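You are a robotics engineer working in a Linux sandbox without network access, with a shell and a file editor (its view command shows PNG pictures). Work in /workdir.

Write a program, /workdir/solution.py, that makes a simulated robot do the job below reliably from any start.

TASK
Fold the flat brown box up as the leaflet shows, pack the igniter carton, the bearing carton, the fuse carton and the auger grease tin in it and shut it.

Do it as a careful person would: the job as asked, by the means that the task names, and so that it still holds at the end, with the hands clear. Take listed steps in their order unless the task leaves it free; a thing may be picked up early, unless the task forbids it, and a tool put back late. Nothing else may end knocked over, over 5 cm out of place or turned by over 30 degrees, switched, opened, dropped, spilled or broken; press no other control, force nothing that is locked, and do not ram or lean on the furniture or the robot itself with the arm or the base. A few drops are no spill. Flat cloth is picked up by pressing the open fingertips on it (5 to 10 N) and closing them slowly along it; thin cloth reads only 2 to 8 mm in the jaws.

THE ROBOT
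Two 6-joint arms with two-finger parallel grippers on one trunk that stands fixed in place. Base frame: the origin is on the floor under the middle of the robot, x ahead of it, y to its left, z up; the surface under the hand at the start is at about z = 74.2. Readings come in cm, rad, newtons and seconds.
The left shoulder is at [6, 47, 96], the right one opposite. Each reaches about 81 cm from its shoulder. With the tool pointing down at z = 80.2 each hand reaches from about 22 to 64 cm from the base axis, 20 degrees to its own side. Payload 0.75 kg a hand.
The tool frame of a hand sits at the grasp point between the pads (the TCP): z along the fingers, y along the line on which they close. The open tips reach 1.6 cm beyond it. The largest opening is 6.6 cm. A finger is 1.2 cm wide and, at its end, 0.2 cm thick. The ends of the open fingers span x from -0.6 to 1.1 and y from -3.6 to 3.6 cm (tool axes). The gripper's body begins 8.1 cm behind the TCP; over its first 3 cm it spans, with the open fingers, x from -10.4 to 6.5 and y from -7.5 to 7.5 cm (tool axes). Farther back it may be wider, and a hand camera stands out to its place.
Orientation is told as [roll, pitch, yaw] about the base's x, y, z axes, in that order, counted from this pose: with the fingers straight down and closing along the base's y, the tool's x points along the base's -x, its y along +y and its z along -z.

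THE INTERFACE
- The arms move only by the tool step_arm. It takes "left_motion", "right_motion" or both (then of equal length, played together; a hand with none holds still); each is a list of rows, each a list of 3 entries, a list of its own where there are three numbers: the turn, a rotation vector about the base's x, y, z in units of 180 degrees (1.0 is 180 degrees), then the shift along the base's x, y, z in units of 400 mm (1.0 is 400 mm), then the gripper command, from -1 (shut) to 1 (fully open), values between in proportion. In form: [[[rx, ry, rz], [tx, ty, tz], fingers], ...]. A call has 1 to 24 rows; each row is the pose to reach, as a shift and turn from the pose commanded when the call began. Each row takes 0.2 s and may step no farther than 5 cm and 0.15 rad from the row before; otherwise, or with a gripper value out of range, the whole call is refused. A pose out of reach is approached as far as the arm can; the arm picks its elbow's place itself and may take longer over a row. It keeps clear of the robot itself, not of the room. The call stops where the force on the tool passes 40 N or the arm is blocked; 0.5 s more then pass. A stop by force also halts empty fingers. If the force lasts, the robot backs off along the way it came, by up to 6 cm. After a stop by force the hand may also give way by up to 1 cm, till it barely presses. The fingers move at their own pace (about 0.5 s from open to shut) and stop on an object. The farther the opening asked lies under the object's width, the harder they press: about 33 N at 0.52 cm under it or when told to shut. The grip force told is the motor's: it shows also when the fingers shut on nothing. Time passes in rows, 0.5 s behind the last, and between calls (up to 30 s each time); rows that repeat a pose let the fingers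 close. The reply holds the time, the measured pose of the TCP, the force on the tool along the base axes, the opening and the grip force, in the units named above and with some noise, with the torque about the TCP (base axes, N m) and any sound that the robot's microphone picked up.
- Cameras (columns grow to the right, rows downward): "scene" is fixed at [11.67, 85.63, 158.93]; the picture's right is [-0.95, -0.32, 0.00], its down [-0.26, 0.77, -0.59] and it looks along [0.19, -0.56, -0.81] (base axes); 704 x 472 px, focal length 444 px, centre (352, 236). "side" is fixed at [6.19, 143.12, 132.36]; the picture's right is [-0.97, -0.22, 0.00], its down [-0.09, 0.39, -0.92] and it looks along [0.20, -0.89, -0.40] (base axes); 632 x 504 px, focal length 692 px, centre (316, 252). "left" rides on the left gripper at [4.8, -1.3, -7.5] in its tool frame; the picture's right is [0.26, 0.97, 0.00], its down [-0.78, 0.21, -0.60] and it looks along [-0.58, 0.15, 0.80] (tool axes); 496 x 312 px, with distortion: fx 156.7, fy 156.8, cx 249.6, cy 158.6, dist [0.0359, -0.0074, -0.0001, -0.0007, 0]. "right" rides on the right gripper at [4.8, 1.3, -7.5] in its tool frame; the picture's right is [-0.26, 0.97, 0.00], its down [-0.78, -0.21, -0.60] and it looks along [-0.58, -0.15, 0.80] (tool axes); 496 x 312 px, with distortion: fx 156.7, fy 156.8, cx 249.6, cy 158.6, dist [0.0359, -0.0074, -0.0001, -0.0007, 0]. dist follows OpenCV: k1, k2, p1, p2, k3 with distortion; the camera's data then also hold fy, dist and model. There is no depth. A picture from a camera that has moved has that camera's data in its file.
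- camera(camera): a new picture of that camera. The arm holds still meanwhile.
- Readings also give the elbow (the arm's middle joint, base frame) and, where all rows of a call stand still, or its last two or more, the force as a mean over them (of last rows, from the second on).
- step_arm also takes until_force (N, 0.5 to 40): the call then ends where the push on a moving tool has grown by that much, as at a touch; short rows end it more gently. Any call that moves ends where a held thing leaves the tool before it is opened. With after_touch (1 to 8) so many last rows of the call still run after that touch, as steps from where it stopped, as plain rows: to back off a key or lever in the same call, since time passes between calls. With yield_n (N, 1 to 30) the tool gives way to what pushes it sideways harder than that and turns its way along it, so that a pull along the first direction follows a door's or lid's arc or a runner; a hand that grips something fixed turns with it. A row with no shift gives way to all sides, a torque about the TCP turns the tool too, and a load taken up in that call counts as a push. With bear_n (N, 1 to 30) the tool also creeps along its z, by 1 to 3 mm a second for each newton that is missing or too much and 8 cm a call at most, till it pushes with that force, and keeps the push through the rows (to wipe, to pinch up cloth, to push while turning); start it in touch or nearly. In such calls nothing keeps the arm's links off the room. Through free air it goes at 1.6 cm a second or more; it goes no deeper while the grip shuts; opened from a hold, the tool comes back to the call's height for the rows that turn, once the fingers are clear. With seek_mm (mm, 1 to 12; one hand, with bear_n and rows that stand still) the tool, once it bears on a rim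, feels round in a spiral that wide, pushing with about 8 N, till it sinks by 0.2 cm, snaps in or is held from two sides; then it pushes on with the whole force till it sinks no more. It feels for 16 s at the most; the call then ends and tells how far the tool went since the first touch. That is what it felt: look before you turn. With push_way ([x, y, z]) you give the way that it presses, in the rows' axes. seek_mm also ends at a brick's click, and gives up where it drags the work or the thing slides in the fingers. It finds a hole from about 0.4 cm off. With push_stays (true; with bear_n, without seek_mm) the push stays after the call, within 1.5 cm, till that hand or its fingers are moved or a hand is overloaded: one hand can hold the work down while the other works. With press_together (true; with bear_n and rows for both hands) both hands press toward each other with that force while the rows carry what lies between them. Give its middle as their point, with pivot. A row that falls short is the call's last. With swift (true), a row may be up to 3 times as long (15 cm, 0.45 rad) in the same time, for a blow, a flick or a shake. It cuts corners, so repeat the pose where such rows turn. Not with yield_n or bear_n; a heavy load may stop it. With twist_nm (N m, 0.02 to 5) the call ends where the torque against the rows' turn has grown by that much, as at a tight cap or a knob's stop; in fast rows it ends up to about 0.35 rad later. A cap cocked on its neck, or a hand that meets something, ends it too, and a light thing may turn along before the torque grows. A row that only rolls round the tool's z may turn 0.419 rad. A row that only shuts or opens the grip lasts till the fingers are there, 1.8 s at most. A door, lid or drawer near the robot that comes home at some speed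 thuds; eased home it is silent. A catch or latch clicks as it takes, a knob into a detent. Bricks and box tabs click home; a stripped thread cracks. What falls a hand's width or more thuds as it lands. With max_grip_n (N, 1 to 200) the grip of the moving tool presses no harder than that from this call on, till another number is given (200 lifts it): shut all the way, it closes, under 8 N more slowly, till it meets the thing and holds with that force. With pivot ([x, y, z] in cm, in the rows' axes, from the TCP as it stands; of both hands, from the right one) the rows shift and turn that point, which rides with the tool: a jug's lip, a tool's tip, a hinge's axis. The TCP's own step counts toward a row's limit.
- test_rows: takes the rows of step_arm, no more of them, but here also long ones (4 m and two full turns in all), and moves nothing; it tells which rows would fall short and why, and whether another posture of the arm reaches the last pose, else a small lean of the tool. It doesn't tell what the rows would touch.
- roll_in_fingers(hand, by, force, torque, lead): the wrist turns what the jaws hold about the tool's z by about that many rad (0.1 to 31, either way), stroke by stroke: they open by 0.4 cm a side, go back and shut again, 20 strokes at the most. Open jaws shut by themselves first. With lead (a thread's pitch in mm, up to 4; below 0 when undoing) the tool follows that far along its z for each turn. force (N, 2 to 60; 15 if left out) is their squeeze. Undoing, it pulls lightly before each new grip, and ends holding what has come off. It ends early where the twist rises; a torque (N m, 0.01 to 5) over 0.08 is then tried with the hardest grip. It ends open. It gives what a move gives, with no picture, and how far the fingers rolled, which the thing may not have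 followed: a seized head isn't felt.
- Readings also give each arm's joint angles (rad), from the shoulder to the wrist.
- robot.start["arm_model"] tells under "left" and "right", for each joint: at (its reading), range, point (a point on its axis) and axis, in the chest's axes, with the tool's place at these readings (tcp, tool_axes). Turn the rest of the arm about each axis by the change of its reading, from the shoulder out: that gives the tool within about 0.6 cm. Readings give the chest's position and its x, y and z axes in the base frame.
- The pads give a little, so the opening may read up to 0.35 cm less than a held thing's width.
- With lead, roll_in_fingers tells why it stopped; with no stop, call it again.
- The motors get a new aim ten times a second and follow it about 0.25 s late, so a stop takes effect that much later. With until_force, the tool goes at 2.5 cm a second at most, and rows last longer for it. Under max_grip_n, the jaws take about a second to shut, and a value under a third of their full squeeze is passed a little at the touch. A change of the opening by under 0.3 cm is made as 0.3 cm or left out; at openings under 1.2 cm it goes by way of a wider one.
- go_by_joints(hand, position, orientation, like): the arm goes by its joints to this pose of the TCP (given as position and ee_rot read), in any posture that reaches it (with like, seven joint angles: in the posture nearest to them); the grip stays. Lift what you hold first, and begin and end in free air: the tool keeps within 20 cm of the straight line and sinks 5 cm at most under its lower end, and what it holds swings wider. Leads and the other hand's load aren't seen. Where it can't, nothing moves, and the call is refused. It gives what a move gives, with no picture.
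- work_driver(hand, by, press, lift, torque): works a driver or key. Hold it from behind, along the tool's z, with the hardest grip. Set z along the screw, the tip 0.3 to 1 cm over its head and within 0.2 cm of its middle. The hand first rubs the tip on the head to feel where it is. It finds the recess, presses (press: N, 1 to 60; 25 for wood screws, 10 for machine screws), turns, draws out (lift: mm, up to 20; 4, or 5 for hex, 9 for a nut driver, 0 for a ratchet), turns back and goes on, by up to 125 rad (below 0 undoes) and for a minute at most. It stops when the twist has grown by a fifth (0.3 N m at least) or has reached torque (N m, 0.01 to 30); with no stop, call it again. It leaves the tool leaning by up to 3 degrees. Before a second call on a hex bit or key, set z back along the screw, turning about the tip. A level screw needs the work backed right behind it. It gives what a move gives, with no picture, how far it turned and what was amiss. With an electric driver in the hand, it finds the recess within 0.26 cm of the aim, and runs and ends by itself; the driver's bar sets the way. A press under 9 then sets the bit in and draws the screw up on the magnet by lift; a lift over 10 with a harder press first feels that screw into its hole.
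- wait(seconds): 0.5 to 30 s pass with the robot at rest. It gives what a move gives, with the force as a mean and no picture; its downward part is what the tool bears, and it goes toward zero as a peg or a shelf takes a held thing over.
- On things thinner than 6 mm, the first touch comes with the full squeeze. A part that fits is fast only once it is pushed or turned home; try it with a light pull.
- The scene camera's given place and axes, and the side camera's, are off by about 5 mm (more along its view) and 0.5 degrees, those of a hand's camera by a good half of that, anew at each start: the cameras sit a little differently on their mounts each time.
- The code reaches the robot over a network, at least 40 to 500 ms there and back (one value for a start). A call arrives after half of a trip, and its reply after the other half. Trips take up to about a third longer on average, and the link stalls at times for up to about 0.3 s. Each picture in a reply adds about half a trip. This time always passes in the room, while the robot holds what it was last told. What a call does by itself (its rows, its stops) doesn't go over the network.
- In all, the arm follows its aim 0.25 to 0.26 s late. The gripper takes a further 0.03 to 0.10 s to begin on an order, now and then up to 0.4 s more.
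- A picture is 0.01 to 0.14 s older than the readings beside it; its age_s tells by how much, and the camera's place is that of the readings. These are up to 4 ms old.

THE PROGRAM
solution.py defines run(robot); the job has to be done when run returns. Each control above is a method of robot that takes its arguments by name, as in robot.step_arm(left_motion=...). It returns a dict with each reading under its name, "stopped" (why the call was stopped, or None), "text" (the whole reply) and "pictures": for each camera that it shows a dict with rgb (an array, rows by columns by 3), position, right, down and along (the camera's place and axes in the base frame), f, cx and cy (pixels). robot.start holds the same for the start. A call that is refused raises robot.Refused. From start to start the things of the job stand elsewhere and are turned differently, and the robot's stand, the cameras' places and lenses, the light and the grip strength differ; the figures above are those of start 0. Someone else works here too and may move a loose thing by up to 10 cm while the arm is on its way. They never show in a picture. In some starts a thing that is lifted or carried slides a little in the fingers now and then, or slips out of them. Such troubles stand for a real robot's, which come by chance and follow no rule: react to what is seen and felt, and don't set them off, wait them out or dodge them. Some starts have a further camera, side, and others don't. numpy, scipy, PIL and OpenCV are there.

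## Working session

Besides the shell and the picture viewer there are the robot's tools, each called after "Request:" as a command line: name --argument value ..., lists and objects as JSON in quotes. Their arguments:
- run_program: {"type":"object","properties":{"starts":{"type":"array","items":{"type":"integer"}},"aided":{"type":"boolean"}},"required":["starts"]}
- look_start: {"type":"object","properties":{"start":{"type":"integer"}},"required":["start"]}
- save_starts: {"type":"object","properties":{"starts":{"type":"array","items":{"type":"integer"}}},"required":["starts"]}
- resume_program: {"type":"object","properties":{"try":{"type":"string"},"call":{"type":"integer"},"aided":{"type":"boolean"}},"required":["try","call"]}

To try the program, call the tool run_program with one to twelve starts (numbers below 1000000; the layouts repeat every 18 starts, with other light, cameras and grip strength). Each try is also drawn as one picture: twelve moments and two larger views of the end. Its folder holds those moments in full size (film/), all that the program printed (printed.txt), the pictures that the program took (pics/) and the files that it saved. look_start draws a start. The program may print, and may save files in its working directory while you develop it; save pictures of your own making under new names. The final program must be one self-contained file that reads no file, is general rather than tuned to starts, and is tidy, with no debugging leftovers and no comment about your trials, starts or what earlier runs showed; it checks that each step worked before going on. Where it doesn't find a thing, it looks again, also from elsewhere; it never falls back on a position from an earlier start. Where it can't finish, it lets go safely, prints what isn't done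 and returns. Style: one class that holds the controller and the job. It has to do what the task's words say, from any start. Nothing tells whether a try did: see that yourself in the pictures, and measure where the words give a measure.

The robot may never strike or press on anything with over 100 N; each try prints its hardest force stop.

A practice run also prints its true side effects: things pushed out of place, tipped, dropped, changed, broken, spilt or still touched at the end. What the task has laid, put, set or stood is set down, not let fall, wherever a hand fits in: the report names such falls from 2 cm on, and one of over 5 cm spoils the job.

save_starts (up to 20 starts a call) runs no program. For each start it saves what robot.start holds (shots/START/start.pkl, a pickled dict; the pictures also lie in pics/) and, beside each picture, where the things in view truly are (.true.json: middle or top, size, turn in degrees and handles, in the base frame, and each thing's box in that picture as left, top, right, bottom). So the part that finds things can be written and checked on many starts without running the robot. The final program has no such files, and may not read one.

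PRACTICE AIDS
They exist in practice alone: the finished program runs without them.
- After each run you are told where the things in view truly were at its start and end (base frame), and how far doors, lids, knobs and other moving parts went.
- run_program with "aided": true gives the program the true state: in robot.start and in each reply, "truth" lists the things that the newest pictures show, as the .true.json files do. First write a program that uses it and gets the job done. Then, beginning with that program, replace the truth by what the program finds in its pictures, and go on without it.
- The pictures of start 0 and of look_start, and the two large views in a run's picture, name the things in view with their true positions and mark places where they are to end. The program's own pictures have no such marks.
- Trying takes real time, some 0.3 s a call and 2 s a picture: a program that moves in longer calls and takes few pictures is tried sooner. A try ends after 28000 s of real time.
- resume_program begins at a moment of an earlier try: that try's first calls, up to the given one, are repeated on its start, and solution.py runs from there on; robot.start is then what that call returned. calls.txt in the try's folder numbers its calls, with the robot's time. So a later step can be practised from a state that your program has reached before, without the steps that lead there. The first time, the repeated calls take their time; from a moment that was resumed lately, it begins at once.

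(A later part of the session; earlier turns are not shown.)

```bash
cd /workdir; cat src/5_front.py; cat src/6_lid.py
```

```text
class Part:
    # ---------------------------------------------------------------- the ears and the front wall
    def hold_floor(self, hand, v, R, push=15):
        """Hold the box down with shut fingertips on its floor."""
        def hold():
            return {hand: self.spot((0, v, CARD), R, grip=0, push=-push * Z)}

        self.approach(hold, gaps=(3, 0.7), height=7, max_grip_n=200)
        self.bear(**hold())

    def bend_ear(self, name):
        """Walk an ear round with the outer finger, then squeeze it toward its side wall with the inner one."""
        m, e = 1 if 'far' in name else -1, 1 if 'back' in name else -1
        hand, top = ('left', 163) if e > 0 else ('right', 158)

        def finger(angle, which, width=None, gap=0., height=0.8, push=0, reach=4.3):
            c, s = cs(angle)
            out, tilt = vec(m * c, e * s, 0), np.interp(angle, [0, 40], [10, 0])
            crease = vec(m * 10.2, e * 9.35, height + tilt / 9)
            point = crease + reach * vec(-m * s, e * c, 0) + (0.55 * abs(s) + 0.15 + gap) * out
            if width is None:
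                width = 10.3 - m * point[0] + np.interp(angle, [45, 70, 100, 140], [0.3, 1.4, 1.4, 0])
            return self.spot(point, tool(-90 * e, -24 * e, m * tilt), which * m * X, width, width, -push * out)

        start = np.clip(self.angle(name) - (3 if m > 0 else 10), -90, -10 if m > 0 else -25)
        before = self.box[:3].copy()
        self.approach(lambda: {hand: finger(start, 1, 6, 1.6)}, gaps=(4.5, 0), height=7)
        self.expect(name, 60, 40)
        walk = [finger(angle, 1, np.interp(angle, [30, 80], [6, 4]), push=4) for angle in np.linspace(start, 100, 11)]
        self.move(**{hand: walk + [finger(70, 1, 3), finger(50, 1, 3, 0.5), finger(40, 1, 3, 2, reach=6.6)]}, step=1.5)
        self.move(**{hand: [finger(40, -1, 3, 2, reach=6.6), finger(40, -1, 3, 0.6)]
                     + [finger(angle, -1, push=3) for angle in np.linspace(50, 125, 7)]}, step=1.5)
        self.move(**{hand: [finger(angle, -1) for angle in np.linspace(133, top, 4)]}, step=1.5, dwell=5)
        reached = m * self.tip(hand)[0] > 7.5
        self.move(**{hand: [finger(angle, -1) for angle in (150, 135, 120, 100)]
                     + [finger(80, -1, 5.6, 1, height) for height in (0.8, 7)]}, step=1.5)
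        self.expect(name, 83, 30)
        self.look(hand)
        if not reached or not self.stands_at(before, (1, 1, 4)):
            self.expect(name, 20, 45)
            raise RuntimeError(f'the box gave way to the {name}')

    def fold_ears(self, which, y):
        """Turn the front or the back ears in, with the box brought to about y."""
        names = [f'{end} {which} ear' for end in ('far', 'near')]
        holder = ('left', 4, tool(-90, -32)) if which == 'front' else ('right', -2, tool(0, 25))

        def bend_both():
            place = self.station(35.7, y, 1.5, 2)
            if which == 'front':
                self.carry('left', self.far_wall, place)
            else:
                self.bring(place)
            self.hold_floor(*holder)
            for name in names:
                if self.angle(name) < 60:
                    self.bend_ear(name)
                    if self.angle(name) > 60:
                        self.expect(name, 85, 0)
            self.move(**{holder[0]: self.here(holder[0], 7 * Z)}, free=holder[:1])

        self.attempt(f'folding the {which} ears', bend_both, lambda: min(map(self.angle, names)) > 60, 4)

    def front_slope(self):
        return self.angle('front') + (self.angle('rim') + self.angle('inner')) / 2

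    def lift_front(self):
        """Tilt the blank by a side wall, get a finger under the front panels and bend them up."""
        def wall(grip, tilt=0, push=0):
            height = 2.8 + 36.4 * np.tan(np.radians(tilt))
            return self.spot((10.35, -1, height), tool(90, -25 - tilt), grip=grip, push=-push * Z)

        def finger(angle, push=0, gap=0):
            (c, s), lean = cs(angle), np.interp(angle, [12, 60], [35, 20])
            point = (5.5, -9.15 - 10.4 * c + 2 * cs(lean + 3)[1] - gap, 0.15 + 10.4 * s - 2 * cs(lean + 3)[0])
            return self.spot(point, tool(0, lean), -Y, 5, 5, push * vec(0, s, c))

        self.approach(lambda: {'left': wall(3.5), 'right': finger(10, gap=3.5)}, gaps=(4, 0))
        self.move(wall(0), max_grip_n=25, dwell=4)
        self.move(wall(0, 3.5))
        self.move(right=finger(10), step=1)
        self.move(wall(0, 0, 12))
        self.move(right=[finger(angle, 4) for angle in np.linspace(10, 75, 10)[1:]], step=2)
        self.move(right=[finger(angle) for angle in (60, 45, 30)] + [finger(25, gap=4)], step=2)
        self.move(wall(3), dwell=3)
        self.move(self.here('left', 5 * Z))
        for name, angle, doubt in (('front', 30, 12), ('rim', 0, 3), ('inner', 0, 4)):
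            self.expect(name, angle, doubt)
        self.look(*HANDS)

    def roll_front(self):
        """Push the front wall upright, and with one finger behind it roll its inner wall over with the other."""
        fresh = self.angle('rim') + self.angle('inner') < 50

        def low(angle, gap=0):
            c, s = cs(angle)
            return self.spot((0, -9.45 - 10 * c - gap, 10 * s - 1.65), tool(0, 28), Y, 1.5, 1.5, (0, 4 * (gap == 0), 0))

        def roll(angle, grip=None):
            (c, s), (c2, s2) = cs(angle), cs(min(0.7 * angle, 90))
            lean = min(28 if fresh else 10, np.interp(angle, [90, 115, 135, 160], [28, 24, 13, 0]))
            r = np.interp(angle, [90, 125, 160, 180], [3.6, 4.1, 4.1, 3.8])
            v, height = -9.15 + 0.68 * s2 + r * s - 0.15 * c, 5.05 + 0.68 * c2 + r * c + 0.15 * s
            width = np.interp(angle, [0, 40, 70], [1.5, 0.8, 0.1]) + (v + 9.3) / cs(lean)[0]
            force = np.interp(angle, [0, 30, 110, 140, 170, 180], [3, 5, 7, 10, 10, 4])
            push = force * (vec(0, c, -s) if angle < 90 else -Z)
            return self.spot((0, v, height), tool(0, lean), Y, width, width if grip is None else grip, push)

        def behind(angle, gap=0, width=OPEN):
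            c, s = cs(angle)
            height = max(0.3, 4.9 * s - np.interp(angle, [60, 88], [1.3, 0.6]))
            return self.spot((0, -9.3 - 4.9 * c - gap, height), tool(0, 10), -Y, width, width, (0, 5 * (gap == 0), 0))

        if fresh:
            self.approach(lambda: {'right': low(self.front_slope(), 3)}, gaps=(4, 0), height=11)
            self.move(right=[low(angle) for angle in np.linspace(self.front_slope(), 85, 6)] + [roll(0)], step=1.5)
            self.move(right=[roll(angle) for angle in range(10, 91, 10)], step=1)
        else:
            self.approach(lambda: {'right': behind(self.angle('front'), 1.5)}, gaps=(6, 0), height=11)
            arc = [behind(angle) for angle in np.linspace(self.angle('front'), 88, 7)]
            self.move(right=arc + [behind(88, width=4.7)], step=1)
        for name, angle, doubt in (('front', 60, 20), ('rim', 50, 20), ('inner', 65, 25)):
            self.expect(name, angle, doubt)
        for first, last in ((100, 130), (140, 150), (160, 160), (170, 170), (180, 180)):
            self.move(right=[roll(angle) for angle in range(first, last + 1, 10)], step=1)

    def click_tabs(self):
        """Squeeze the double wall shut, then stroke down it with a light grip till its tabs click into their slots."""
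        def jaws(height, grip=None, push=0):
            return self.spot((0, -8.8, height), tool(0), grip=grip, push=-push * Z)

        def finger(height, push=0):
            return self.spot((0, -8.45, height), tool(-60), grip=0, push=-push * Z)

        if self.arms['right'].grip > 3:
            self.approach(lambda: {'right': jaws(1.6, 4)}, gaps=(5, 0), height=8)
        for squeeze in (8, 6, 11):
            self.move(right=self.here('right', grip=0), max_grip_n=200, dwell=3)
            if self.arms['right'].width > 1.5:
                raise RuntimeError('the inner wall is caught')
            self.move(right=self.here('right'), max_grip_n=squeeze, dwell=2)
            foot = self.here('right', (0.4 - self.tip('right')[2]) * Z)
            self.move(right=changed(foot, push=-10 * Z), step=0.3, dwell=3)
            self.move(right=self.here('right', 0.3 * Z, 2.6), dwell=2)
            if self.clicks > 1:
                return
            self.move(right=jaws(6.8), max_grip_n=200, free=['right'])
            self.move(right=finger(6.5), free=['right'])
            self.bear(right=finger(5.3, 20))
            self.move(right=finger(6.8))
            if self.clicks > 1:
                return
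            self.move(right=[jaws(6.8, 4), jaws(1.6)], free=['right'])

    def close_front(self):
        self.hold_floor('left', 4, tool(90, -32), 18)
        if self.angle('front') < 83:
            self.roll_front()
        self.click_tabs()
        for name, angle in (('front', 90), ('rim', 80), ('inner', 100)):
            self.expect(name, angle, 4 if self.clicks > 1 else 20)
        self.back_off()
        self.look(*HANDS)

    def fold_front(self):
        self.attempt('lifting the front wall', self.lift_front, lambda: self.front_slope() > 20)
        self.attempt('rolling the front wall over', self.close_front,
                     lambda: self.angle('front') > 83 and self.clicks > 0, 4)
        for name, angle in (('front', 90), ('rim', 82), ('inner', 98), ('far side', 90), ('near side', 90),
                            ('far front ear', 90), ('near front ear', 90)):
            self.expect(name, angle, 0)

    def front_wall(self, grip, height=2.5, tilt=0, push=0):
        """The right hand's hold on the finished front wall, by which it may tip the box toward itself."""
        c, s = cs(tilt)
        point = (0, -9.3 + 0.5 * c - height * s, 0.5 * s + height * c)
        return self.spot(point, tool(0, 1 + tilt), grip=grip, push=-push * Z)

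    def bring(self, place):
        """Slide the box to a place by its front wall; the hand leans out where an upright one cannot reach."""
        if self.stretch('right', self.front_wall(0)) > EASY_REACH:
            self.carry('right', lambda grip: self.spot((-4, -8.8, 2.8), tool(0, 1, 30), grip=grip), place)
        self.carry('right', self.front_wall, place)
class Part:
    # ---------------------------------------------------------------- the back wall and the lid
    def lid_frame(self, back=None, lid=None):
        """The middle of the lid's hinge, the way along the lid and the way out of its inner face."""
        if back is None:
            back, lid = self.angle('back'), self.angle('lid')
        return vec(0, 9.15, CARD / 2) + 4.94 * vec(0, *cs(back)), vec(0, *cs(back + lid)), vec(0, *cs(back + lid + 90))

    def raise_lid(self):
        """Tip the box by its front wall, get a finger under the lid's end and swing lid and back wall up."""
        def finger(back, lid, gap=0, drop=2.5):
            hinge, along, _ = self.lid_frame(back, lid)
            lean = np.interp(back + lid, [10, 60, 120], [35, 25, 15])
            c, s = cs(lean + 3)
            return self.spot(hinge + 21.3 * along + vec(0, gap - drop * s, -drop * c), tool(0, -lean), Y, OPEN, OPEN)

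        start = max(4, self.angle('back') + 0.8 * self.angle('lid'))
        if start < 10:
            self.approach(lambda: {'right': self.front_wall(3, 1), 'left': finger(4, 4, 5)},
                          gaps=(5.5, 2, 0), height=7, max_grip_n=200)
            self.move(right=self.front_wall(0, 1), dwell=3)
            self.move(right=[self.front_wall(0, 1, tilt, 6) for tilt in (10, 16)], dwell=3)
            self.move(left=finger(4, 4), step=1)
            self.move(right=self.front_wall(0, 1, 0, 6))
            self.move(right=self.front_wall(3, 1), dwell=2)
            self.move(right=self.front_wall(3, 7))
            for name in ('back', 'lid', 'flap'):
                self.expect(name, 3, 5)
        else:
            self.approach(lambda: {'left': finger(start, 0, 4)}, gaps=(4, 0), height=22)
        self.hold_floor('right', -2, tool(0, 25))
        self.move(left=[finger(angle / 1.64, angle / 2.05) for angle in np.linspace(start, 107, 12)], step=2, dwell=8)
        self.move(left=[finger(*angles) for angles in ((85, 15), (70, 12), (55, 10), (42, 8))]
                  + [finger(42, 8, 2), finger(42, 8, 2, -4)], step=2)
        self.move(right=self.here('right', 7 * Z), free=['right'])
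        for name, angle, doubt in (('back', 35, 12), ('lid', 8, 10), ('flap', 0, 5)):
            self.expect(name, angle, doubt)
        self.look(*HANDS)

    def bend_wing(self, end):
        """Take a wing loosely between the jaws and turn it over its crease."""
        m, name = 1 if end == 'far' else -1, end + ' wing'

        def jaws(angle, grip=None, back=0):
            (hinge, along, inward), (c, s) = self.lid_frame(), cs(angle)
            across = m * c * X + s * inward
            slant = cs(np.interp(angle, [0, 60], [13, 22]))
            pointing = -slant[0] * along - slant[1] * across
            point = hinge + m * 9.67 * X + 13 * along + 1.9 * across - back * pointing
            return self.grasp(point, pointing, m * s * X - c * inward, grip)

        start = self.angle(name)
        self.approach(lambda: {'left': jaws(start, OPEN, 6)}, gaps=(0,), height=22)
        self.expect(name, 40, 30)
        self.move(left=jaws(start, OPEN), free=['left'])
        self.move(left=jaws(start, 0.45), dwell=3)
        self.move(left=[jaws(angle) for angle in np.linspace(start, 118, 9)[1:]], dwell=6)
        self.move(left=[jaws(angle) for angle in np.linspace(118, 65, 6)[1:]])
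        self.move(left=jaws(65, 3), dwell=2)
        self.move(left=jaws(65, 3, 10), free=['left'])
        self.expect(name, 58, 15)
        self.watch_lid()

    def press_wing(self, end):
        """Push a wing over with one finger and squeeze it flat on the lid, so that it springs back square."""
        m, name = 1 if end == 'far' else -1, end + ' wing'

        def jaws(out, height, width, roll=0, back=0):
            (hinge, along, inward), (c, s) = self.lid_frame(), cs(roll)
            closing = c * inward + m * s * X
            point = hinge + (13.3 + back) * along + m * (9.67 + out + 1.15 * c) * X + (height - 1.15 * s) * inward
            return self.grasp(point - width / 2 * closing, -along, -closing, width)

        path = [(-0.9, 2.8, 4.6, 0), (-1.1, 2.9, 4.4, 28), (-2.3, 2.1, 2.5, 12), (-3, 1, 1.15, 0), (-3.1, 0.15, 0, 0)]
        self.approach(lambda: {'left': jaws(3, 2.55, 4.6, 0, 9)}, gaps=(0,), height=22)
        self.expect(name, 75, 25)
        self.move(left=jaws(3, 2.55, 4.6), free=['left'])
        for place in path:
            self.move(left=jaws(*place), step=0.5, dwell=1 if place[2] else 8)
        self.move(left=[jaws(*place) for place in path[-2::-1]] + [jaws(1.5, 2.8, 4.6)], step=1)
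        self.move(left=jaws(1.5, 2.8, 4.6, 0, 9), free=['left'])
        self.expect(name, 92, 15)
        self.watch_lid()

    def bend_flap(self):
        """Pinch the lid's flap and turn it over its crease, with the lid giving way a little."""
        def jaws(angle, grip=None, back=0):
            share = np.interp(angle, [50, 113], [1, 0.6])
            hinge, along, inward = self.lid_frame(share * self.angle('back'), share * self.angle('lid'))
            c, s = cs(angle)
            across = c * along + s * inward
            return self.grasp(hinge + 17.31 * along + (1.7 + back) * across, -across, s * along - c * inward, grip)

        self.hold_box(vec(35, 2, -13))
        start = self.angle('flap')
        self.approach(lambda: {'left': jaws(start, OPEN, 6)}, gaps=(0,), height=24)
        self.expect('flap', 40, 30)
        self.move(left=jaws(start, OPEN), free=['left'])
        self.move(left=jaws(start, 0), dwell=3)
        self.move(left=[jaws(angle) for angle in np.linspace(start, 113, 10)[1:]], dwell=6)
        self.move(left=[jaws(angle) for angle in np.linspace(113, 65, 6)[1:]])
        self.move(left=jaws(65, 3), dwell=2)
        self.move(left=jaws(65, 3, 6), free=['left'])
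        self.expect('flap', 56, 15)
        self.watch_lid()

    def watch_lid(self):
        for name in ('back', 'lid'):
            self.expect(name, self.angle(name), 6)
        self.look('left')

    def hold_box(self, place):
        """Have the box stand at a place, held down by the right hand."""
        if not self.arms['right'].push.any() or not self.stands_at(place, (1.5, 3, 5)):
            self.bring(place)
            self.hold_floor('right', 3, tool(0, 20), 21)

    def fold_wing(self, end, place):
        name = end + ' wing'

        def step():
            self.hold_box(place)
            if self.angle(name) > 45:
                self.press_wing(end)
            else:
                self.bend_wing(end)

        self.attempt(f'folding the {name}', step, lambda: self.angle(name) > 87, 6)

    def fold_back(self):
        self.attempt('raising the back wall', self.raise_lid, lambda: self.angle('back') > 22)

    def fold_lid_edges(self):
        self.fold_wing('far', vec(37.5, 2, 11))
        self.fold_wing('near', vec(35, 2, -13))
        self.attempt('bending the flap', self.bend_flap, lambda: self.angle('flap') > 42)

    # ---------------------------------------------------------------- shutting
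    def shut_lid(self):
        """The left hand swings the lid over, then backs the box up; the right tucks the flap in and presses it home."""
        def rim(push=0, v=-8.55, height=5.25):
            return self.spot((0, v, height), tool(0, 42), grip=0, push=-push * Z)

        def pusher(back, lid, gap=0, push=0, shift=0):
            hinge, along, inward = self.lid_frame(back, lid)
            point = hinge + np.interp(back + lid, [90, 140], [14, 8]) * along - (0.6 + gap) * inward + shift * Y
            return self.waypoint(point, tool(-90, -np.interp(back + lid, [45, 120], [55, 50])), 0, push * inward)

        def backing(gap, height):
            return self.waypoint((0, 9.9 + gap, height), tool(-90, -30), OPEN)

        def corner(lid, flap, slack=0, back=0):
            (hinge, along, inward), (c, s) = self.lid_frame(90, lid), cs(flap)
            on_lid = hinge + 14.71 * along - 0.15 * inward
            on_flap = hinge + 17.31 * along + 2.85 * (c * along + s * inward) + 0.15 * (s * along - c * inward)
            closing = unit(on_lid - on_flap)
            on_flap, pointing = on_flap - slack * closing, np.cross(closing, X)
            middle = (on_lid + on_flap) / 2 - back * pointing
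            return self.grasp(middle, pointing, closing, np.linalg.norm(on_lid - on_flap))

        def on_top(lid, slope, width=3.4, push=0):
            (hinge, along, inward), (c, s) = self.lid_frame(90, lid), cs(slope)
            closing = -c * along - s * inward
            middle = hinge + 14.71 * along - 0.15 * inward - width / 2 * closing
            return self.grasp(middle, np.cross(closing, X), closing, width, push * inward)

        back, lid = self.angle('back'), self.angle('lid')
        self.approach(lambda: {'right': rim(), 'left': pusher(back, lid, 1, shift=8)},
                      gaps=(2, 0.5), height=22, max_grip_n=200)
        self.bear(right=rim(15))
        for name, angle, doubt in (('back', 60, 25), ('lid', 30, 25)):
            self.expect(name, angle, doubt)
        swing = ((35, 10), (50, 12), (70, 12), (88, 14), (90, 25), (90, 32), (90, 42), (90, 52))
        path = [(back, lid)] + [angles for angles in swing if sum(angles) > back + lid]
        self.move(left=[pusher(*angles) for angles in path], step=2)
        self.move(right=[rim(), rim(0, -14.5, 8), rim(0, -17.5, 12)], free=['right'])
        self.move(left=[pusher(90, angle, push=2) for angle in (60, 66)], step=1)
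        for name, angle, doubt in (('back', 88, 4), ('lid', 66, 8)):
            self.expect(name, angle, doubt)
        self.look()
        self.move(right=[corner(66, 55, 1.5, 7), corner(66, 55, 1.5, 3)], free=['right'])
        self.move(right=corner(70, 55, 1.3), step=1)
        self.move(left=[pusher(90, 66, 2), backing(2.5, 8), backing(1.5, 3)], free=['left'])
        self.move(left=backing(-0.1, 3), step=0.5)
        self.move(right=[corner(70, flap) for flap in (55, 70, 85, 97, 110)], step=0.6)
        self.move(right=corner(79, 110), step=0.5)
        self.move(right=[on_top(80, 45), on_top(82, 30), on_top(84, 12), on_top(85, 3, 1.5)], step=0.6)
        self.move(right=on_top(92, 0, 1.5, 8), step=0.5, dwell=4)
        self.move(self.here('left', vec(0, 4, 8)), self.here('right', vec(0, -2, 8)), step=1, free=HANDS)
        for name, angle, doubt in (('back', 88, 8), ('lid', 93, 15), ('flap', 85, 15)):
            self.expect(name, angle, doubt)
        self.call('wait', seconds=5)
        self.look(*HANDS)

    def is_shut(self):
        return self.angle('back') > 80 and self.angle('back') + self.angle('lid') > 174
```

```bash
cd /workdir; python3 tx.py 097_start156 386 404 l; ls runs/097_start156 runs/097_start156/pics | head -80; cat src/1_arms.py
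```

```text
388 play L -14.2 11.6 6.5 F1,0,1 w5.96 x=35.8 y=1 FW=89.4 WT=90.3 IW=88.9 fS=90.4 fFE=89.6 fBE=87.8 nS=90.1 nFE=89.6 nBE=-25.1
392 play L -14.1 11.7 2.1 F0,0,0 w5.96 
393 play L -7.8 15.9 0.7 F2,-3,-3 w2.98 nBE=45.6
394 play L -7.2 15.3 0.7 F1,-1,-1 w2.98 
395 play L -8.6 14.6 0.8 F-1,1,1 w2.42 
396 play L -6.1 20.9 7.4 F0,-1,-3 w5.54 
397 play L 0.4 24.3 22.5 F0,-1,-3 w6.60 
402 play L 0.5 24.4 22.6 F1,-1,-2 w6.60 x=35.6
403 play L -1.3 37.9 6.7 F1,0,3 w6.60 
runs/097_start156:
calls.txt
film
film.png
fit_101.pkl
fit_118.pkl
fit_123.pkl
fit_151.pkl
fit_155.pkl
fit_176.pkl
fit_180.pkl
fit_190.pkl
fit_194.pkl
fit_222.pkl
fit_226.pkl
fit_246.pkl
fit_250.pkl
fit_260.pkl
fit_264.pkl
fit_271.pkl
fit_281.pkl
fit_285.pkl
fit_295.pkl
fit_301.pkl
fit_315.pkl
fit_319.pkl
fit_326.pkl
fit_352.pkl
fit_356.pkl
fit_366.pkl
fit_370.pkl
fit_377.pkl
fit_387.pkl
fit_391.pkl
fit_401.pkl
fit_406.pkl
fit_418.pkl
fit_430.pkl
fit_434.pkl
fit_439.pkl
fit_451.pkl
fit_455.pkl
fit_460.pkl
fit_472.pkl
fit_48.pkl
fit_59.pkl
fit_63.pkl
fit_73.pkl
fit_77.pkl
fit_87.pkl
fit_91.pkl
free.txt
log.txt
pics
printed.txt
sig_12.json
sig_176.json
sig_246.json
sig_296.json
sig_352.json
sig_402.json
sig_44.json
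solution.py
state_12.pkl
state_176.pkl
state_246.pkl
state_296.pkl
state_352.pkl
state_402.pkl
state_44.pkl
texts.txt

runs/097_start156/pics:
000_left.json
000_left.png
000_right.json
000_right.png
000_scene.json
000_scene.png
000_side.json
class Part:
    # ---------------------------------------------------------------- arm model
    def new_arm(self, hand):
        """An arm's geometry, its measured errors (offset, shift, bias), and what it has been told (goal, aim)."""
        model = self.robot.start['arm_model'][hand]
        chest = np.array(self.robot.start['chest position'])
        u, _, vt = np.linalg.svd(np.array(model['tool_axes']).T)
        arm = SimpleNamespace(
            hand=hand, zero=np.array(model['at'])[JOINTS], limits=np.array(model['range'])[JOINTS],
            points=np.array(model['point'])[JOINTS] + chest, axes=np.array([unit(model['axis'][j]) for j in JOINTS]),
            tcp=np.array(model['tcp']) + chest, tool=u @ vt, offset=np.zeros(6), shift=np.zeros(3),
            slack=np.zeros(6), bias=np.zeros(6), push=np.zeros(3), touch=np.zeros(3), grip=OPEN,
            doubt=np.diag(np.r_[[.5] * 3, [.02] * 3, np.radians([.15, .5, .4, .2, .2, .2])] ** 2))
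        self.read(arm)
        p, R = self.forward(arm, arm.q)[:2]
        arm.aim, arm.goal = (p + Z, R), arm.q
        return arm

    def read(self, arm):
        arm.q = np.array(self.reply[arm.hand + '_joint angles'])[JOINTS]
        arm.force = np.array(self.reply[arm.hand + '_ft_force'])
        arm.width, arm.elbow = self.reply[arm.hand + '_grip_width'], np.array(self.reply[arm.hand + '_elbow'])

    def forward(self, arm, q):
        """Tool position, tool axes and Jacobian at these joint angles."""
        R, t, axes, points = np.eye(3), np.zeros(3), [], []
        for axis, point, angle in zip(arm.axes, arm.points, q - arm.zero):
            axes.append(R @ axis)
            points.append(R @ point + t)
            Q = turn(axis * angle)
            t, R = t + R @ (point - Q @ point), R @ Q
        p = R @ arm.tcp + t
        return p, R @ arm.tool, np.vstack([np.cross(axes, p - np.array(points)).T, np.array(axes).T])

    def inverse(self, arm, p, R, q):
        """Joint angles near q for a tool pose, and what is left of the error in cm."""
        weight = vec(1, 1, 1, 20, 20, 20)
        for _ in range(80):
            P, Q, J = self.forward(arm, q)
            error = weight * np.r_[p - P, rotvec(R @ Q.T)]
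            if np.abs(error).max() < 2e-3:
                break
            J = J * weight[:, None]
            step = np.linalg.solve(J.T @ J + 0.05 * np.eye(6), J.T @ error)
            q = q + step * min(1, 0.3 / np.abs(step).max())
        return q, np.abs(error).max()

    def true_pose(self, arm, q=None):
        """The tool's pose with the arm's measured errors taken into account."""
        p, R, _ = self.forward(arm, (arm.q if q is None else q) + arm.offset)
        return p + arm.shift, R

    def joints_for(self, arm, p, R, near=None):
        """Motor angles that put the real tool at a pose, or None; the last joint may fall a little short."""
        if near is None:
            wrist = p - 20 * R[:, 2] - arm.points[1]
            seed = vec(np.arctan2(wrist[1], wrist[0]) * np.sign(arm.axes[0, 2]), 0.5, 1.2, 0, 1.4, 0)
            twist = self.forward(arm, seed)[1].T @ R
            seed[5] = np.arctan2(twist[1, 0], twist[0, 0]) * np.sign(arm.axes[5] @ arm.tool[:, 2])
        else:
            seed = near + arm.offset
        q, error = self.inverse(arm, p - arm.shift, R, seed)
        q = q - arm.offset
        if near is None:
            q[5] = (q[5] + np.pi) % (2 * np.pi) - np.pi
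        held = np.clip(q, arm.limits[:, 0] + 0.03, arm.limits[:, 1] - 0.03)
        in_range = np.all(held[:5] == q[:5]) and abs(held[5] - q[5]) < 0.25
        return held if in_range and error < 0.05 and q[2] > 0.3 and q[4] > 0.12 else None

    def reaches(self, hand, way):
        return self.joints_for(self.arms[hand], way.p, way.R) is not None

    def stretch(self, hand, way):
        """How far out from its shoulder a waypoint takes an arm's wrist."""
        return np.hypot(*(way.p - 20 * way.R[:, 2] - self.arms[hand].points[1])[:2])

    def lag(self, arm, q):
        """How far the motors' aim has to lead the joints, for gravity and friction."""
        p, R, _ = self.forward(arm, q)
        out = [np.hypot(*(p - back * R[:, 2] - arm.points[1])[:2]) for back in (20, 11)]
        load = 2.75 * np.sin(q[1] + 0.197) + 0.043 * out[0] + 0.093 * out[1]
        friction = vec(.15, .13 * load, .48, .18, .22, .17)
        return arm.bias + np.radians(vec(0, -.15 * load, -.3, 0, .1, 0) + arm.slack * friction)

    def learn(self, arm, moved):
        """Kalman update of the commanded pose and the joints' sag from a stop in free air."""
        aimed = self.inverse(arm, *arm.aim, arm.q)[0]
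        _, R, J = self.forward(arm, aimed)
        J[3:] = R.T @ J[3:]
        H = np.hstack([-np.linalg.inv(J), np.eye(6)])
        noise = np.radians([.1, .25, .25, .2, .2, .2]) * np.where(moved, 1, [2, 6, 3, 2, 2, 2])
        P = arm.doubt + np.diag(np.r_[[.02] * 3, [.0005] * 3, np.radians([.05, .15, .15, .1, .1, .1])] ** 2)
        gain = P @ H.T @ np.linalg.inv(H @ P @ H.T + np.diag(noise ** 2))
        change = gain @ (aimed - arm.q - self.lag(arm, arm.q))
        arm.doubt = (np.eye(12) - gain @ H) @ P
        arm.aim = (arm.aim[0] + change[:3], arm.aim[1] @ turn(change[3:6]))
        arm.bias = arm.bias + change[6:]

    # ---------------------------------------------------------------- moving
    def waypoint(self, point, R, grip=None, push=(0, 0, 0), touch=1.6 * Z):
        """The hand's point touch, by default that between its fingertips, at a point in the box's frame."""
        R = self.axes @ R
        return pose_way(self.origin + self.axes @ vec(*point) - R @ touch, R, grip, self.axes @ vec(*push), touch)

    def spot(self, point, R, side=None, width=0., grip=None, push=(0, 0, 0)):
        """A waypoint for the lowest corner of a fingertip; side names the finger by the way in which it lies."""
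        y = 0 if side is None else np.sign(R[:, 1] @ side) * width / 2
        return self.waypoint(point, R, grip, push, vec(-0.6 * np.clip(R[2, 0] * 10, -1, 1), y, 1.6))

    def grasp(self, point, along, across, grip=None, push=(0, 0, 0)):
        """A waypoint by the way that the fingers point and the way that they close."""
        z = unit(along)
        y = unit(across - z * (across @ z))
        return self.waypoint(point, np.column_stack([np.cross(y, z), y, z]), grip, push)

    def here(self, hand, shift=(0, 0, 0), grip=None):
        """A waypoint at the hand's present goal, shifted along the base axes, with no push."""
        arm = self.arms[hand]
        p, R = self.true_pose(arm, arm.goal)
        return pose_way(p + shift, R, grip, touch=arm.touch)

    def swung(self, arm, start, end, share):
        """Joint angles on the way from start to end, lifted where the fingertips or their load would dip."""
        points = np.array([(0, -3.3, 1.6), (0, 3.3, 1.6)]) if self.carrying is None else self.carrying
        q = start + share * (end - start)
        poses = [self.true_pose(arm, joints) for joints in (start, end, q)]
        *ends, now = (np.min(p[2] + points @ R[2]) for p, R in poses)
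        (p, R), dip = poses[2], min(ends) - now
        lifted = self.joints_for(arm, p + dip * Z, R, q) if dip > 0.1 else None
        return q if lifted is None else lifted

    def plan(self, ways, step, swing):
        """Joint angles, grip, push and contact point of each hand for each row."""
        rows = {h: [] for h in ways}
        state = {h: (self.arms[h].goal, self.arms[h].grip, self.arms[h].push, self.arms[h].touch) for h in ways}
        for i in range(max(map(len, ways.values()))):
            ends = {h: way[min(i, len(way) - 1)] for h, way in ways.items()}
            starts = {h: self.true_pose(self.arms[h], state[h][0]) for h in ways}
            count = 1
            for h, end in ends.items():
                angle = np.linalg.norm(rotvec(end.R @ starts[h][1].T))
                if end.q is not None:
                    angle = max(angle, np.abs(end.q - state[h][0]).max())
                count = max(count, int(max(np.linalg.norm(end.p - starts[h][0]) / step, angle / swing)) + 1)
            for h, end in ends.items():
                (q0, grip, push, touch), (p, R) = state[h], starts[h]
                q, w = q0, rotvec(end.R @ R.T)
                for f in np.arange(1, count + 1) / count:
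                    if end.q is not None:
                        q = self.swung(self.arms[h], q0, end.q, f)
                    else:
                        Q = turn(w * f) @ R
                        tip = (1 - f) * (p + R @ end.touch) + f * (end.p + end.R @ end.touch)
                        q = self.joints_for(self.arms[h], tip - Q @ end.touch, Q, q)
                    if q is None:
                        raise RuntimeError(f'the {h} hand cannot reach {end.p.round(1)}')
                    rows[h].append((q, grip if end.grip is None else end.grip, push + f * (end.push - push), end.touch))
                state[h] = rows[h][-1]
        return rows

    def wind_up(self, arm):
        """How far each joint yields under the arm's push."""
        _, R, J = self.forward(arm, arm.goal + arm.offset)
        return J.T @ np.r_[arm.push, np.cross(R @ arm.touch, arm.push)] / 100 / STIFFNESS

    def motor_angles(self, arm):
        """Where the motors have to aim for the arm to stand at its goal and exert its push."""
        return arm.goal + self.lag(arm, arm.goal) + self.wind_up(arm)

    def aim_for(self, arm, q, grip, push, touch):
        """The next row. Friction is made up for along a joint's motion, or along a firm push if it hardly moves."""
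        step = q - arm.goal
        arm.goal, arm.grip, arm.push, arm.touch = q, grip, push, touch
        arm.slack = np.clip(arm.slack + step / 0.002, -1, 1)
        if np.linalg.norm(push) > FIRM_PUSH:
            arm.slack = np.where(np.abs(step) < 0.012, np.clip(self.wind_up(arm) / 0.005, -1, 1), arm.slack)
        return self.forward(arm, self.motor_angles(arm))[:2] + (grip,)

    def move(self, left=None, right=None, step=3., swing=0.12, dwell=1, free=(), **options):
        """Play waypoints on one or both hands. Hands named in free end in free air."""
        ways = {h: w if isinstance(w, list) else [w] for h, w in zip(HANDS, (left, right)) if w is not None}
        plan = self.plan(ways, step, swing)
        arms = [self.arms[h] for h in ways]
        before = [arm.q for arm in arms]
        aims = [[self.aim_for(arm, *row) for row in plan[arm.hand] + plan[arm.hand][-1:] * dwell] for arm in arms]
        self.play([dict(zip(ways, row)) for row in zip(*aims)], options)
        for arm, q in zip(arms, before):
            if arm.hand in free:
                if self.true_pose(arm)[0][2] > self.true_pose(arm, arm.goal)[0][2] + 0.9 and arm.force[2] > 12:
                    self.give_up(arms, f'the {arm.hand} hand has come down on something')
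                self.learn(arm, (np.abs(arm.slack) > 0.99) & ((arm.q - q) * arm.slack > 0.004))
                arm.goal = arm.q

    def rows_for(self, aims):
        """One call's rows, each with the number of aims done by then; long steps between aims are split."""
        rows, last = [], {h: self.arms[h].aim for h in aims[0]}
        for i, row in enumerate(aims):
            gaps = {h: (row[h][0] - p, rotvec(row[h][1] @ R.T)) for h, (p, R, *_) in last.items()}
            count = 1 + int(max(max(np.linalg.norm(d) / 4.9, np.linalg.norm(w) / 0.147) for d, w in gaps.values()))
            for f in np.arange(1, count + 1) / count:
                between = {h: (last[h][0] + f * d, turn(f * w) @ last[h][1], row[h][2]) for h, (d, w) in gaps.items()}
                rows.append((i + int(f == 1), between))
            last = row
        return rows[:24]

    def encoded(self, arm, p, R, grip):
        """A row in the units of step_arm."""
        return [(rotvec(R @ arm.aim[1].T) / np.pi).tolist(), ((p - arm.aim[0]) / 40).tolist(),
                float(np.clip(2 * grip / OPEN - 1, -1, 1))]

    def give_up(self, arms, why):
        """Take the arms' goals back to where they stand, and end the step."""
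        for arm in arms:
            arm.goal, arm.push = arm.q, np.zeros(3)
        raise RuntimeError(why)

    def play(self, aims, options):
        """Send aims to the motors. Card that merely shifts between the jaws doesn't end the motion."""
        while aims:
            rows, arms = self.rows_for(aims), [self.arms[h] for h in aims[0]]
            motions = {arm.hand + '_motion': [self.encoded(arm, *row[arm.hand]) for _, row in rows] for arm in arms}
            text = self.call('step_arm', **motions, **options)['text']
            if self.reply['stopped']:
                for arm in self.arms.values():
                    arm.aim = self.forward(arm, arm.q)[:2]
                    arm.doubt[:6, :6] += np.diag([.05] * 3 + [.0001] * 3)
                slipped = re.search(r'stopped in row (\d+).*held thing left', text)
                if not slipped or self.carrying is not None:
                    self.give_up(self.arms.values(), self.reply['stopped'])
                idle = {h: (*self.forward(arm, self.motor_angles(arm))[:2], arm.grip) for h, arm in self.arms.items()}
                aims = [{**idle, **row} for row in aims[max(0, rows[int(slipped[1]) - 1][0] - 1):]]
                continue
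            short = re.findall(r'short by ([\d.]+) cm and ([\d.]+) rad', text)
            for arm in arms:
                arm.aim = rows[-1][1][arm.hand][:2]
                arm.doubt[:6, :6] += bool(short) * np.diag([1.] * 3 + [.001] * 3)
            allowed = 1.5 + max(np.linalg.norm(arm.push) for arm in arms) / 10
            if any(float(cm) + 15 * float(rad) > allowed for cm, rad in short):
                self.give_up(arms, 'a hand fell short of its aim')
            aims = aims[rows[-1][0]:]

    def call(self, name, **arguments):
        """Use one of the robot's controls, and take in the readings and the clicks heard."""
        self.reply = getattr(self.robot, name)(**arguments)
        self.clicks += str(self.reply.get('heard')).count('click')
        if 'left_joint angles' in self.reply:
            for arm in self.arms.values():
                self.read(arm)
        return self.reply

    def raised(self, way, rise, grip=None):
        return changed(way, p=way.p + rise * Z, push=np.zeros(3), grip=grip, q=None)

    def travel(self, left=None, right=None, height=9., **options):
        """Rise till the fingertips are height over the table, swing over and sink to the waypoints."""
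        ways, levels = {}, TABLE + 1.6 + np.linspace(height, min(height, 9), 4)
        for hand, way in zip(HANDS, (left, right)):
            if way is not None:
                arm, now = self.arms[hand], self.here(hand)
                ups = [self.raised(now, max(0, level - now.p[2])) for level in levels]
                up = next((up for up in ups if self.joints_for(arm, up.p, up.R, arm.goal) is not None), ups[-1])
                over = self.raised(way, max(0, levels[0] - way.p[2]), way.grip)
                over.q = self.joints_for(arm, over.p, over.R)
                if over.q is None:
                    raise RuntimeError(f'the {hand} hand cannot reach {over.p.round(1)}')
                ways[hand] = [up, over, way]
        self.move(**ways, step=4, swing=0.14, free=list(ways), **options)

    def approach(self, ways, gaps=(4, 1.5, 0.6), height=9., **options):
        """Come to just over the waypoints that ways() gives, with a look on the way, in stages that mend the aim."""
        for _ in range(4):
            before = ways()
            self.travel(**{h: self.raised(w, gaps[0], w.grip) for h, w in before.items()}, height=height, **options)
            self.look(glance=True)
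            if all(np.linalg.norm(w.p - before[h].p) < 1.2 for h, w in ways().items()):
                break
        for gap in gaps[1:]:
            self.move(**{h: self.raised(w, gap) for h, w in ways().items()}, free=list(before))

    def tip(self, hand):
        """Where a hand's point of contact is, in the box's frame."""
        p, R = self.true_pose(self.arms[hand])
        return self.axes.T @ (p + R @ self.arms[hand].touch - self.origin)

    def anchored(self, hand, way):
        """A waypoint's posture and push, at the place where the hand has come to rest."""
        return changed(way, p=self.origin + self.axes @ self.tip(hand) - way.R @ way.touch - 0.03 * Z)

    def bear(self, **ways):
        """Set fingertips down softly, then push as the waypoints say from where they came to rest."""
        self.move(**{h: changed(w, push=6 * unit(w.push)) for h, w in ways.items()})
        self.move(**{h: self.anchored(h, w) for h, w in ways.items()})

    def back_off(self):
        """Let go and lift both hands clear, each leaning away from the other."""
        for hand in HANDS:
            with suppress(RuntimeError):
                grips = None, None, min(OPEN, self.arms[hand].width + 1.5)
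                self.move(**{hand: [self.here(hand, 0.3 * Z, grip) for grip in grips]}, dwell=3)
        for hand, aside in zip(HANDS, (Y, -Y)):
            with suppress(RuntimeError):
                self.move(**{hand: self.here(hand, 2 * Z + aside - 6 * self.here(hand).R[:, 2])}, dwell=3)
```

```bash
cd /workdir; cat tx.py; grep -n "bend_ear\|back_ears" runs/097_start155/log.txt; grep -h "meet the robot's body" runs/09[4-7]*/log.txt | wc -l; grep "meet the robot's body" runs/09[3-7]*/log.txt | head -40; sed -n '/^388/,/^402/p' runs/097_start156/texts.txt | cut -c1-700 | head -60
```

```text
import sys,glob,re
d=sorted(glob.glob(f'/workdir/runs/{sys.argv[1]}'))[-1]; a,b=int(sys.argv[2]),int(sys.argv[3]); hands=sys.argv[4] if len(sys.argv)>4 else 'lr'
last=None
for l in open(d+'/texts.txt'):
    m=re.match(r"(\d+) (\S+) (\S+) (\{.*\}) ?(.*)",l)
    if not m or not a<=int(m[1])<=b or m[2]=='camera': continue
    H=eval(m[4]); T=dict(x.split('=') for x in m[5].split()); ch=' '.join(f'{k}={v}' for k,v in T.items() if not last or last.get(k)!=v); last=T
    print(m[1],m[3][:9],*[h[0].upper()+' %.1f %.1f %.1f'%tuple(v[0])+' F%d,%d,%d'%tuple(v[1])+' w%.2f'%v[2] for h,v in H.items() if h[0] in hands],ch)
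14:#243 bend_ear 35.4 6.8 -0.3 e[-0.5 -0.1  0.5] q=0.99 fFE=83~30
15:#257 bend_ear 35.4 6.9 -0.2 e[-0.5 -0.   0.1] q=0.99 nFE=84~4
22:#349 bend_ear 35.6 0.9 0.4 e[-0.5 -0.   0.4] q=0.98 fBE=89
24:#364 bend_ear 35.8 0.6 0.5 e[-0.5 -0.1  0.2] q=0.99 fBE=85(88) nBE=83~30(91)
25:== back_ears saved 365 clock 611.5 real 678
4
runs/097_start156/log.txt:   >> 198 left hand out of reach, approached as far as the arm can: row 1 (row 1: the arm would meet the robot's body; short by 0.8 cm and 0.017 rad)
runs/097_start156/log.txt:   >> 394 left hand out of reach, approached as far as the arm can: row 3 (row 3: the arm would meet the robot's body; short by 0.9 cm and 0.0 rad)
runs/097_start156/log.txt:   >> 395 left hand out of reach, approached as far as the arm can: row 3 (row 3: the arm would meet the robot's body; short by 0.7 cm and 0.0 rad)
runs/097_start162/log.txt:   >> 245 right hand out of reach, approached as far as the arm can: row 1 (row 1: the arm would meet the robot's body; short by 0.7 cm and 0.017 rad)
388 step_arm play {'left': ([-14.2, 11.6, 6.5], [1.0, 0.0, 1.0], 5.96), 'right': ([0.0, -2.1, 0.3], [-0.0, 2.0, 18.0], 0.0)} x=35.8 y=1 FW=89.4 WT=90.3 IW=88.9 fS=90.4 fFE=89.6 fBE=87.8 nS=90.1 nFE=89.6 nBE=-25.1
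389 camera look {'left': ([-14.2, 11.6, 6.5], [1.0, 0.0, 1.0], 5.96), 'right': ([0.0, -2.1, 0.3], [-0.0, 2.0, 18.0], 0.0)} x=35.8 y=1 FW=89.4 WT=90.3 IW=88.9 fS=90.4 fFE=89.6 fBE=87.8 nS=90.1 nFE=89.6 nBE=-25.1
390 camera look {'left': ([-14.2, 11.6, 6.5], [1.0, 0.0, 1.0], 5.96), 'right': ([0.0, -2.1, 0.3], [-0.0, 2.0, 18.0], 0.0)} x=35.8 y=1 FW=89.4 WT=90.3 IW=88.9 fS=90.4 fFE=89.6 fBE=87.8 nS=90.1 nFE=89.6 nBE=-25.1
391 camera look {'left': ([-14.2, 11.6, 6.5], [1.0, 0.0, 1.0], 5.96), 'right': ([0.0, -2.1, 0.3], [-0.0, 2.0, 18.0], 0.0)} x=35.8 y=1 FW=89.4 WT=90.3 IW=88.9 fS=90.4 fFE=89.6 fBE=87.8 nS=90.1 nFE=89.6 nBE=-25.1
392 step_arm play {'left': ([-14.1, 11.7, 2.1], [-0.0, 0.0, 0.0], 5.96), 'right': ([-0.1, -2.1, 0.3], [0.0, 2.0, 17.0], 0.0)} x=35.8 y=1 FW=89.4 WT=90.3 IW=88.9 fS=90.4 fFE=89.6 fBE=87.8 nS=90.1 nFE=89.6 nBE=-25.1
393 step_arm play {'left': ([-7.8, 15.9, 0.7], [2.0, -3.0, -3.0], 2.98), 'right': ([-0.1, -2.1, 0.3], [2.0, 2.0, 18.0], 0.0)} x=35.8 y=1 FW=89.4 WT=90.3 IW=88.9 fS=90.4 fFE=89.6 fBE=87.8 nS=90.1 nFE=89.6 nBE=45.6
394 step_arm play {'left': ([-7.2, 15.3, 0.7], [1.0, -1.0, -1.0], 2.98), 'right': ([-0.1, -2.1, 0.3], [2.0, 2.0, 18.0], 0.0)} x=35.8 y=1 FW=89.4 WT=90.3 IW=88.9 fS=90.4 fFE=89.6 fBE=87.8 nS=90.1 nFE=89.6 nBE=45.6
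395 step_arm play {'left': ([-8.6, 14.6, 0.8], [-1.0, 1.0, 1.0], 2.42), 'right': ([-0.1, -2.1, 0.3], [0.0, 2.0, 18.0], 0.0)} x=35.8 y=1 FW=89.4 WT=90.3 IW=88.9 fS=90.4 fFE=89.6 fBE=87.8 nS=90.1 nFE=89.6 nBE=45.6
396 step_arm play {'left': ([-6.1, 20.9, 7.4], [0.0, -1.0, -3.0], 5.54), 'right': ([-0.1, -2.1, 0.3], [2.0, 2.0, 17.0], 0.0)} x=35.8 y=1 FW=89.4 WT=90.3 IW=88.9 fS=90.4 fFE=89.6 fBE=87.8 nS=90.1 nFE=89.6 nBE=45.6
397 step_arm play {'left': ([0.4, 24.3, 22.5], [0.0, -1.0, -3.0], 6.6), 'right': ([-0.1, -2.1, 0.3], [1.0, 2.0, 18.0], 0.0)} x=35.8 y=1 FW=89.4 WT=90.3 IW=88.9 fS=90.4 fFE=89.6 fBE=87.8 nS=90.1 nFE=89.6 nBE=45.6
398 camera look {'left': ([0.4, 24.3, 22.5], [0.0, -1.0, -3.0], 6.6), 'right': ([-0.1, -2.1, 0.3], [1.0, 2.0, 18.0], 0.0)} x=35.8 y=1 FW=89.4 WT=90.3 IW=88.9 fS=90.4 fFE=89.6 fBE=87.8 nS=90.1 nFE=89.6 nBE=45.6
399 camera look {'left': ([0.4, 24.3, 22.5], [0.0, -1.0, -3.0], 6.6), 'right': ([-0.1, -2.1, 0.3], [1.0, 2.0, 18.0], 0.0)} x=35.8 y=1 FW=89.4 WT=90.3 IW=88.9 fS=90.4 fFE=89.6 fBE=87.8 nS=90.1 nFE=89.6 nBE=45.6
400 camera look {'left': ([0.4, 24.3, 22.5], [0.0, -1.0, -3.0], 6.6), 'right': ([-0.1, -2.1, 0.3], [1.0, 2.0, 18.0], 0.0)} x=35.8 y=1 FW=89.4 WT=90.3 IW=88.9 fS=90.4 fFE=89.6 fBE=87.8 nS=90.1 nFE=89.6 nBE=45.6
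401 camera look {'left': ([0.4, 24.3, 22.5], [0.0, -1.0, -3.0], 6.6), 'right': ([-0.1, -2.1, 0.3], [1.0, 2.0, 18.0], 0.0)} x=35.8 y=1 FW=89.4 WT=90.3 IW=88.9 fS=90.4 fFE=89.6 fBE=87.8 nS=90.1 nFE=89.6 nBE=45.6
402 step_arm play {'left': ([0.5, 24.4, 22.6], [1.0, -1.0, -2.0], 6.6), 'right': ([0.4, -1.8, 7.3], [1.0, 0.0, -2.0], 0.0)} x=35.6 FW=89.4 WT=90.3 IW=88.9 fS=90.4 fFE=89.6 fBE=87.8 nS=90.1 nFE=89.6 nBE=45.6
```

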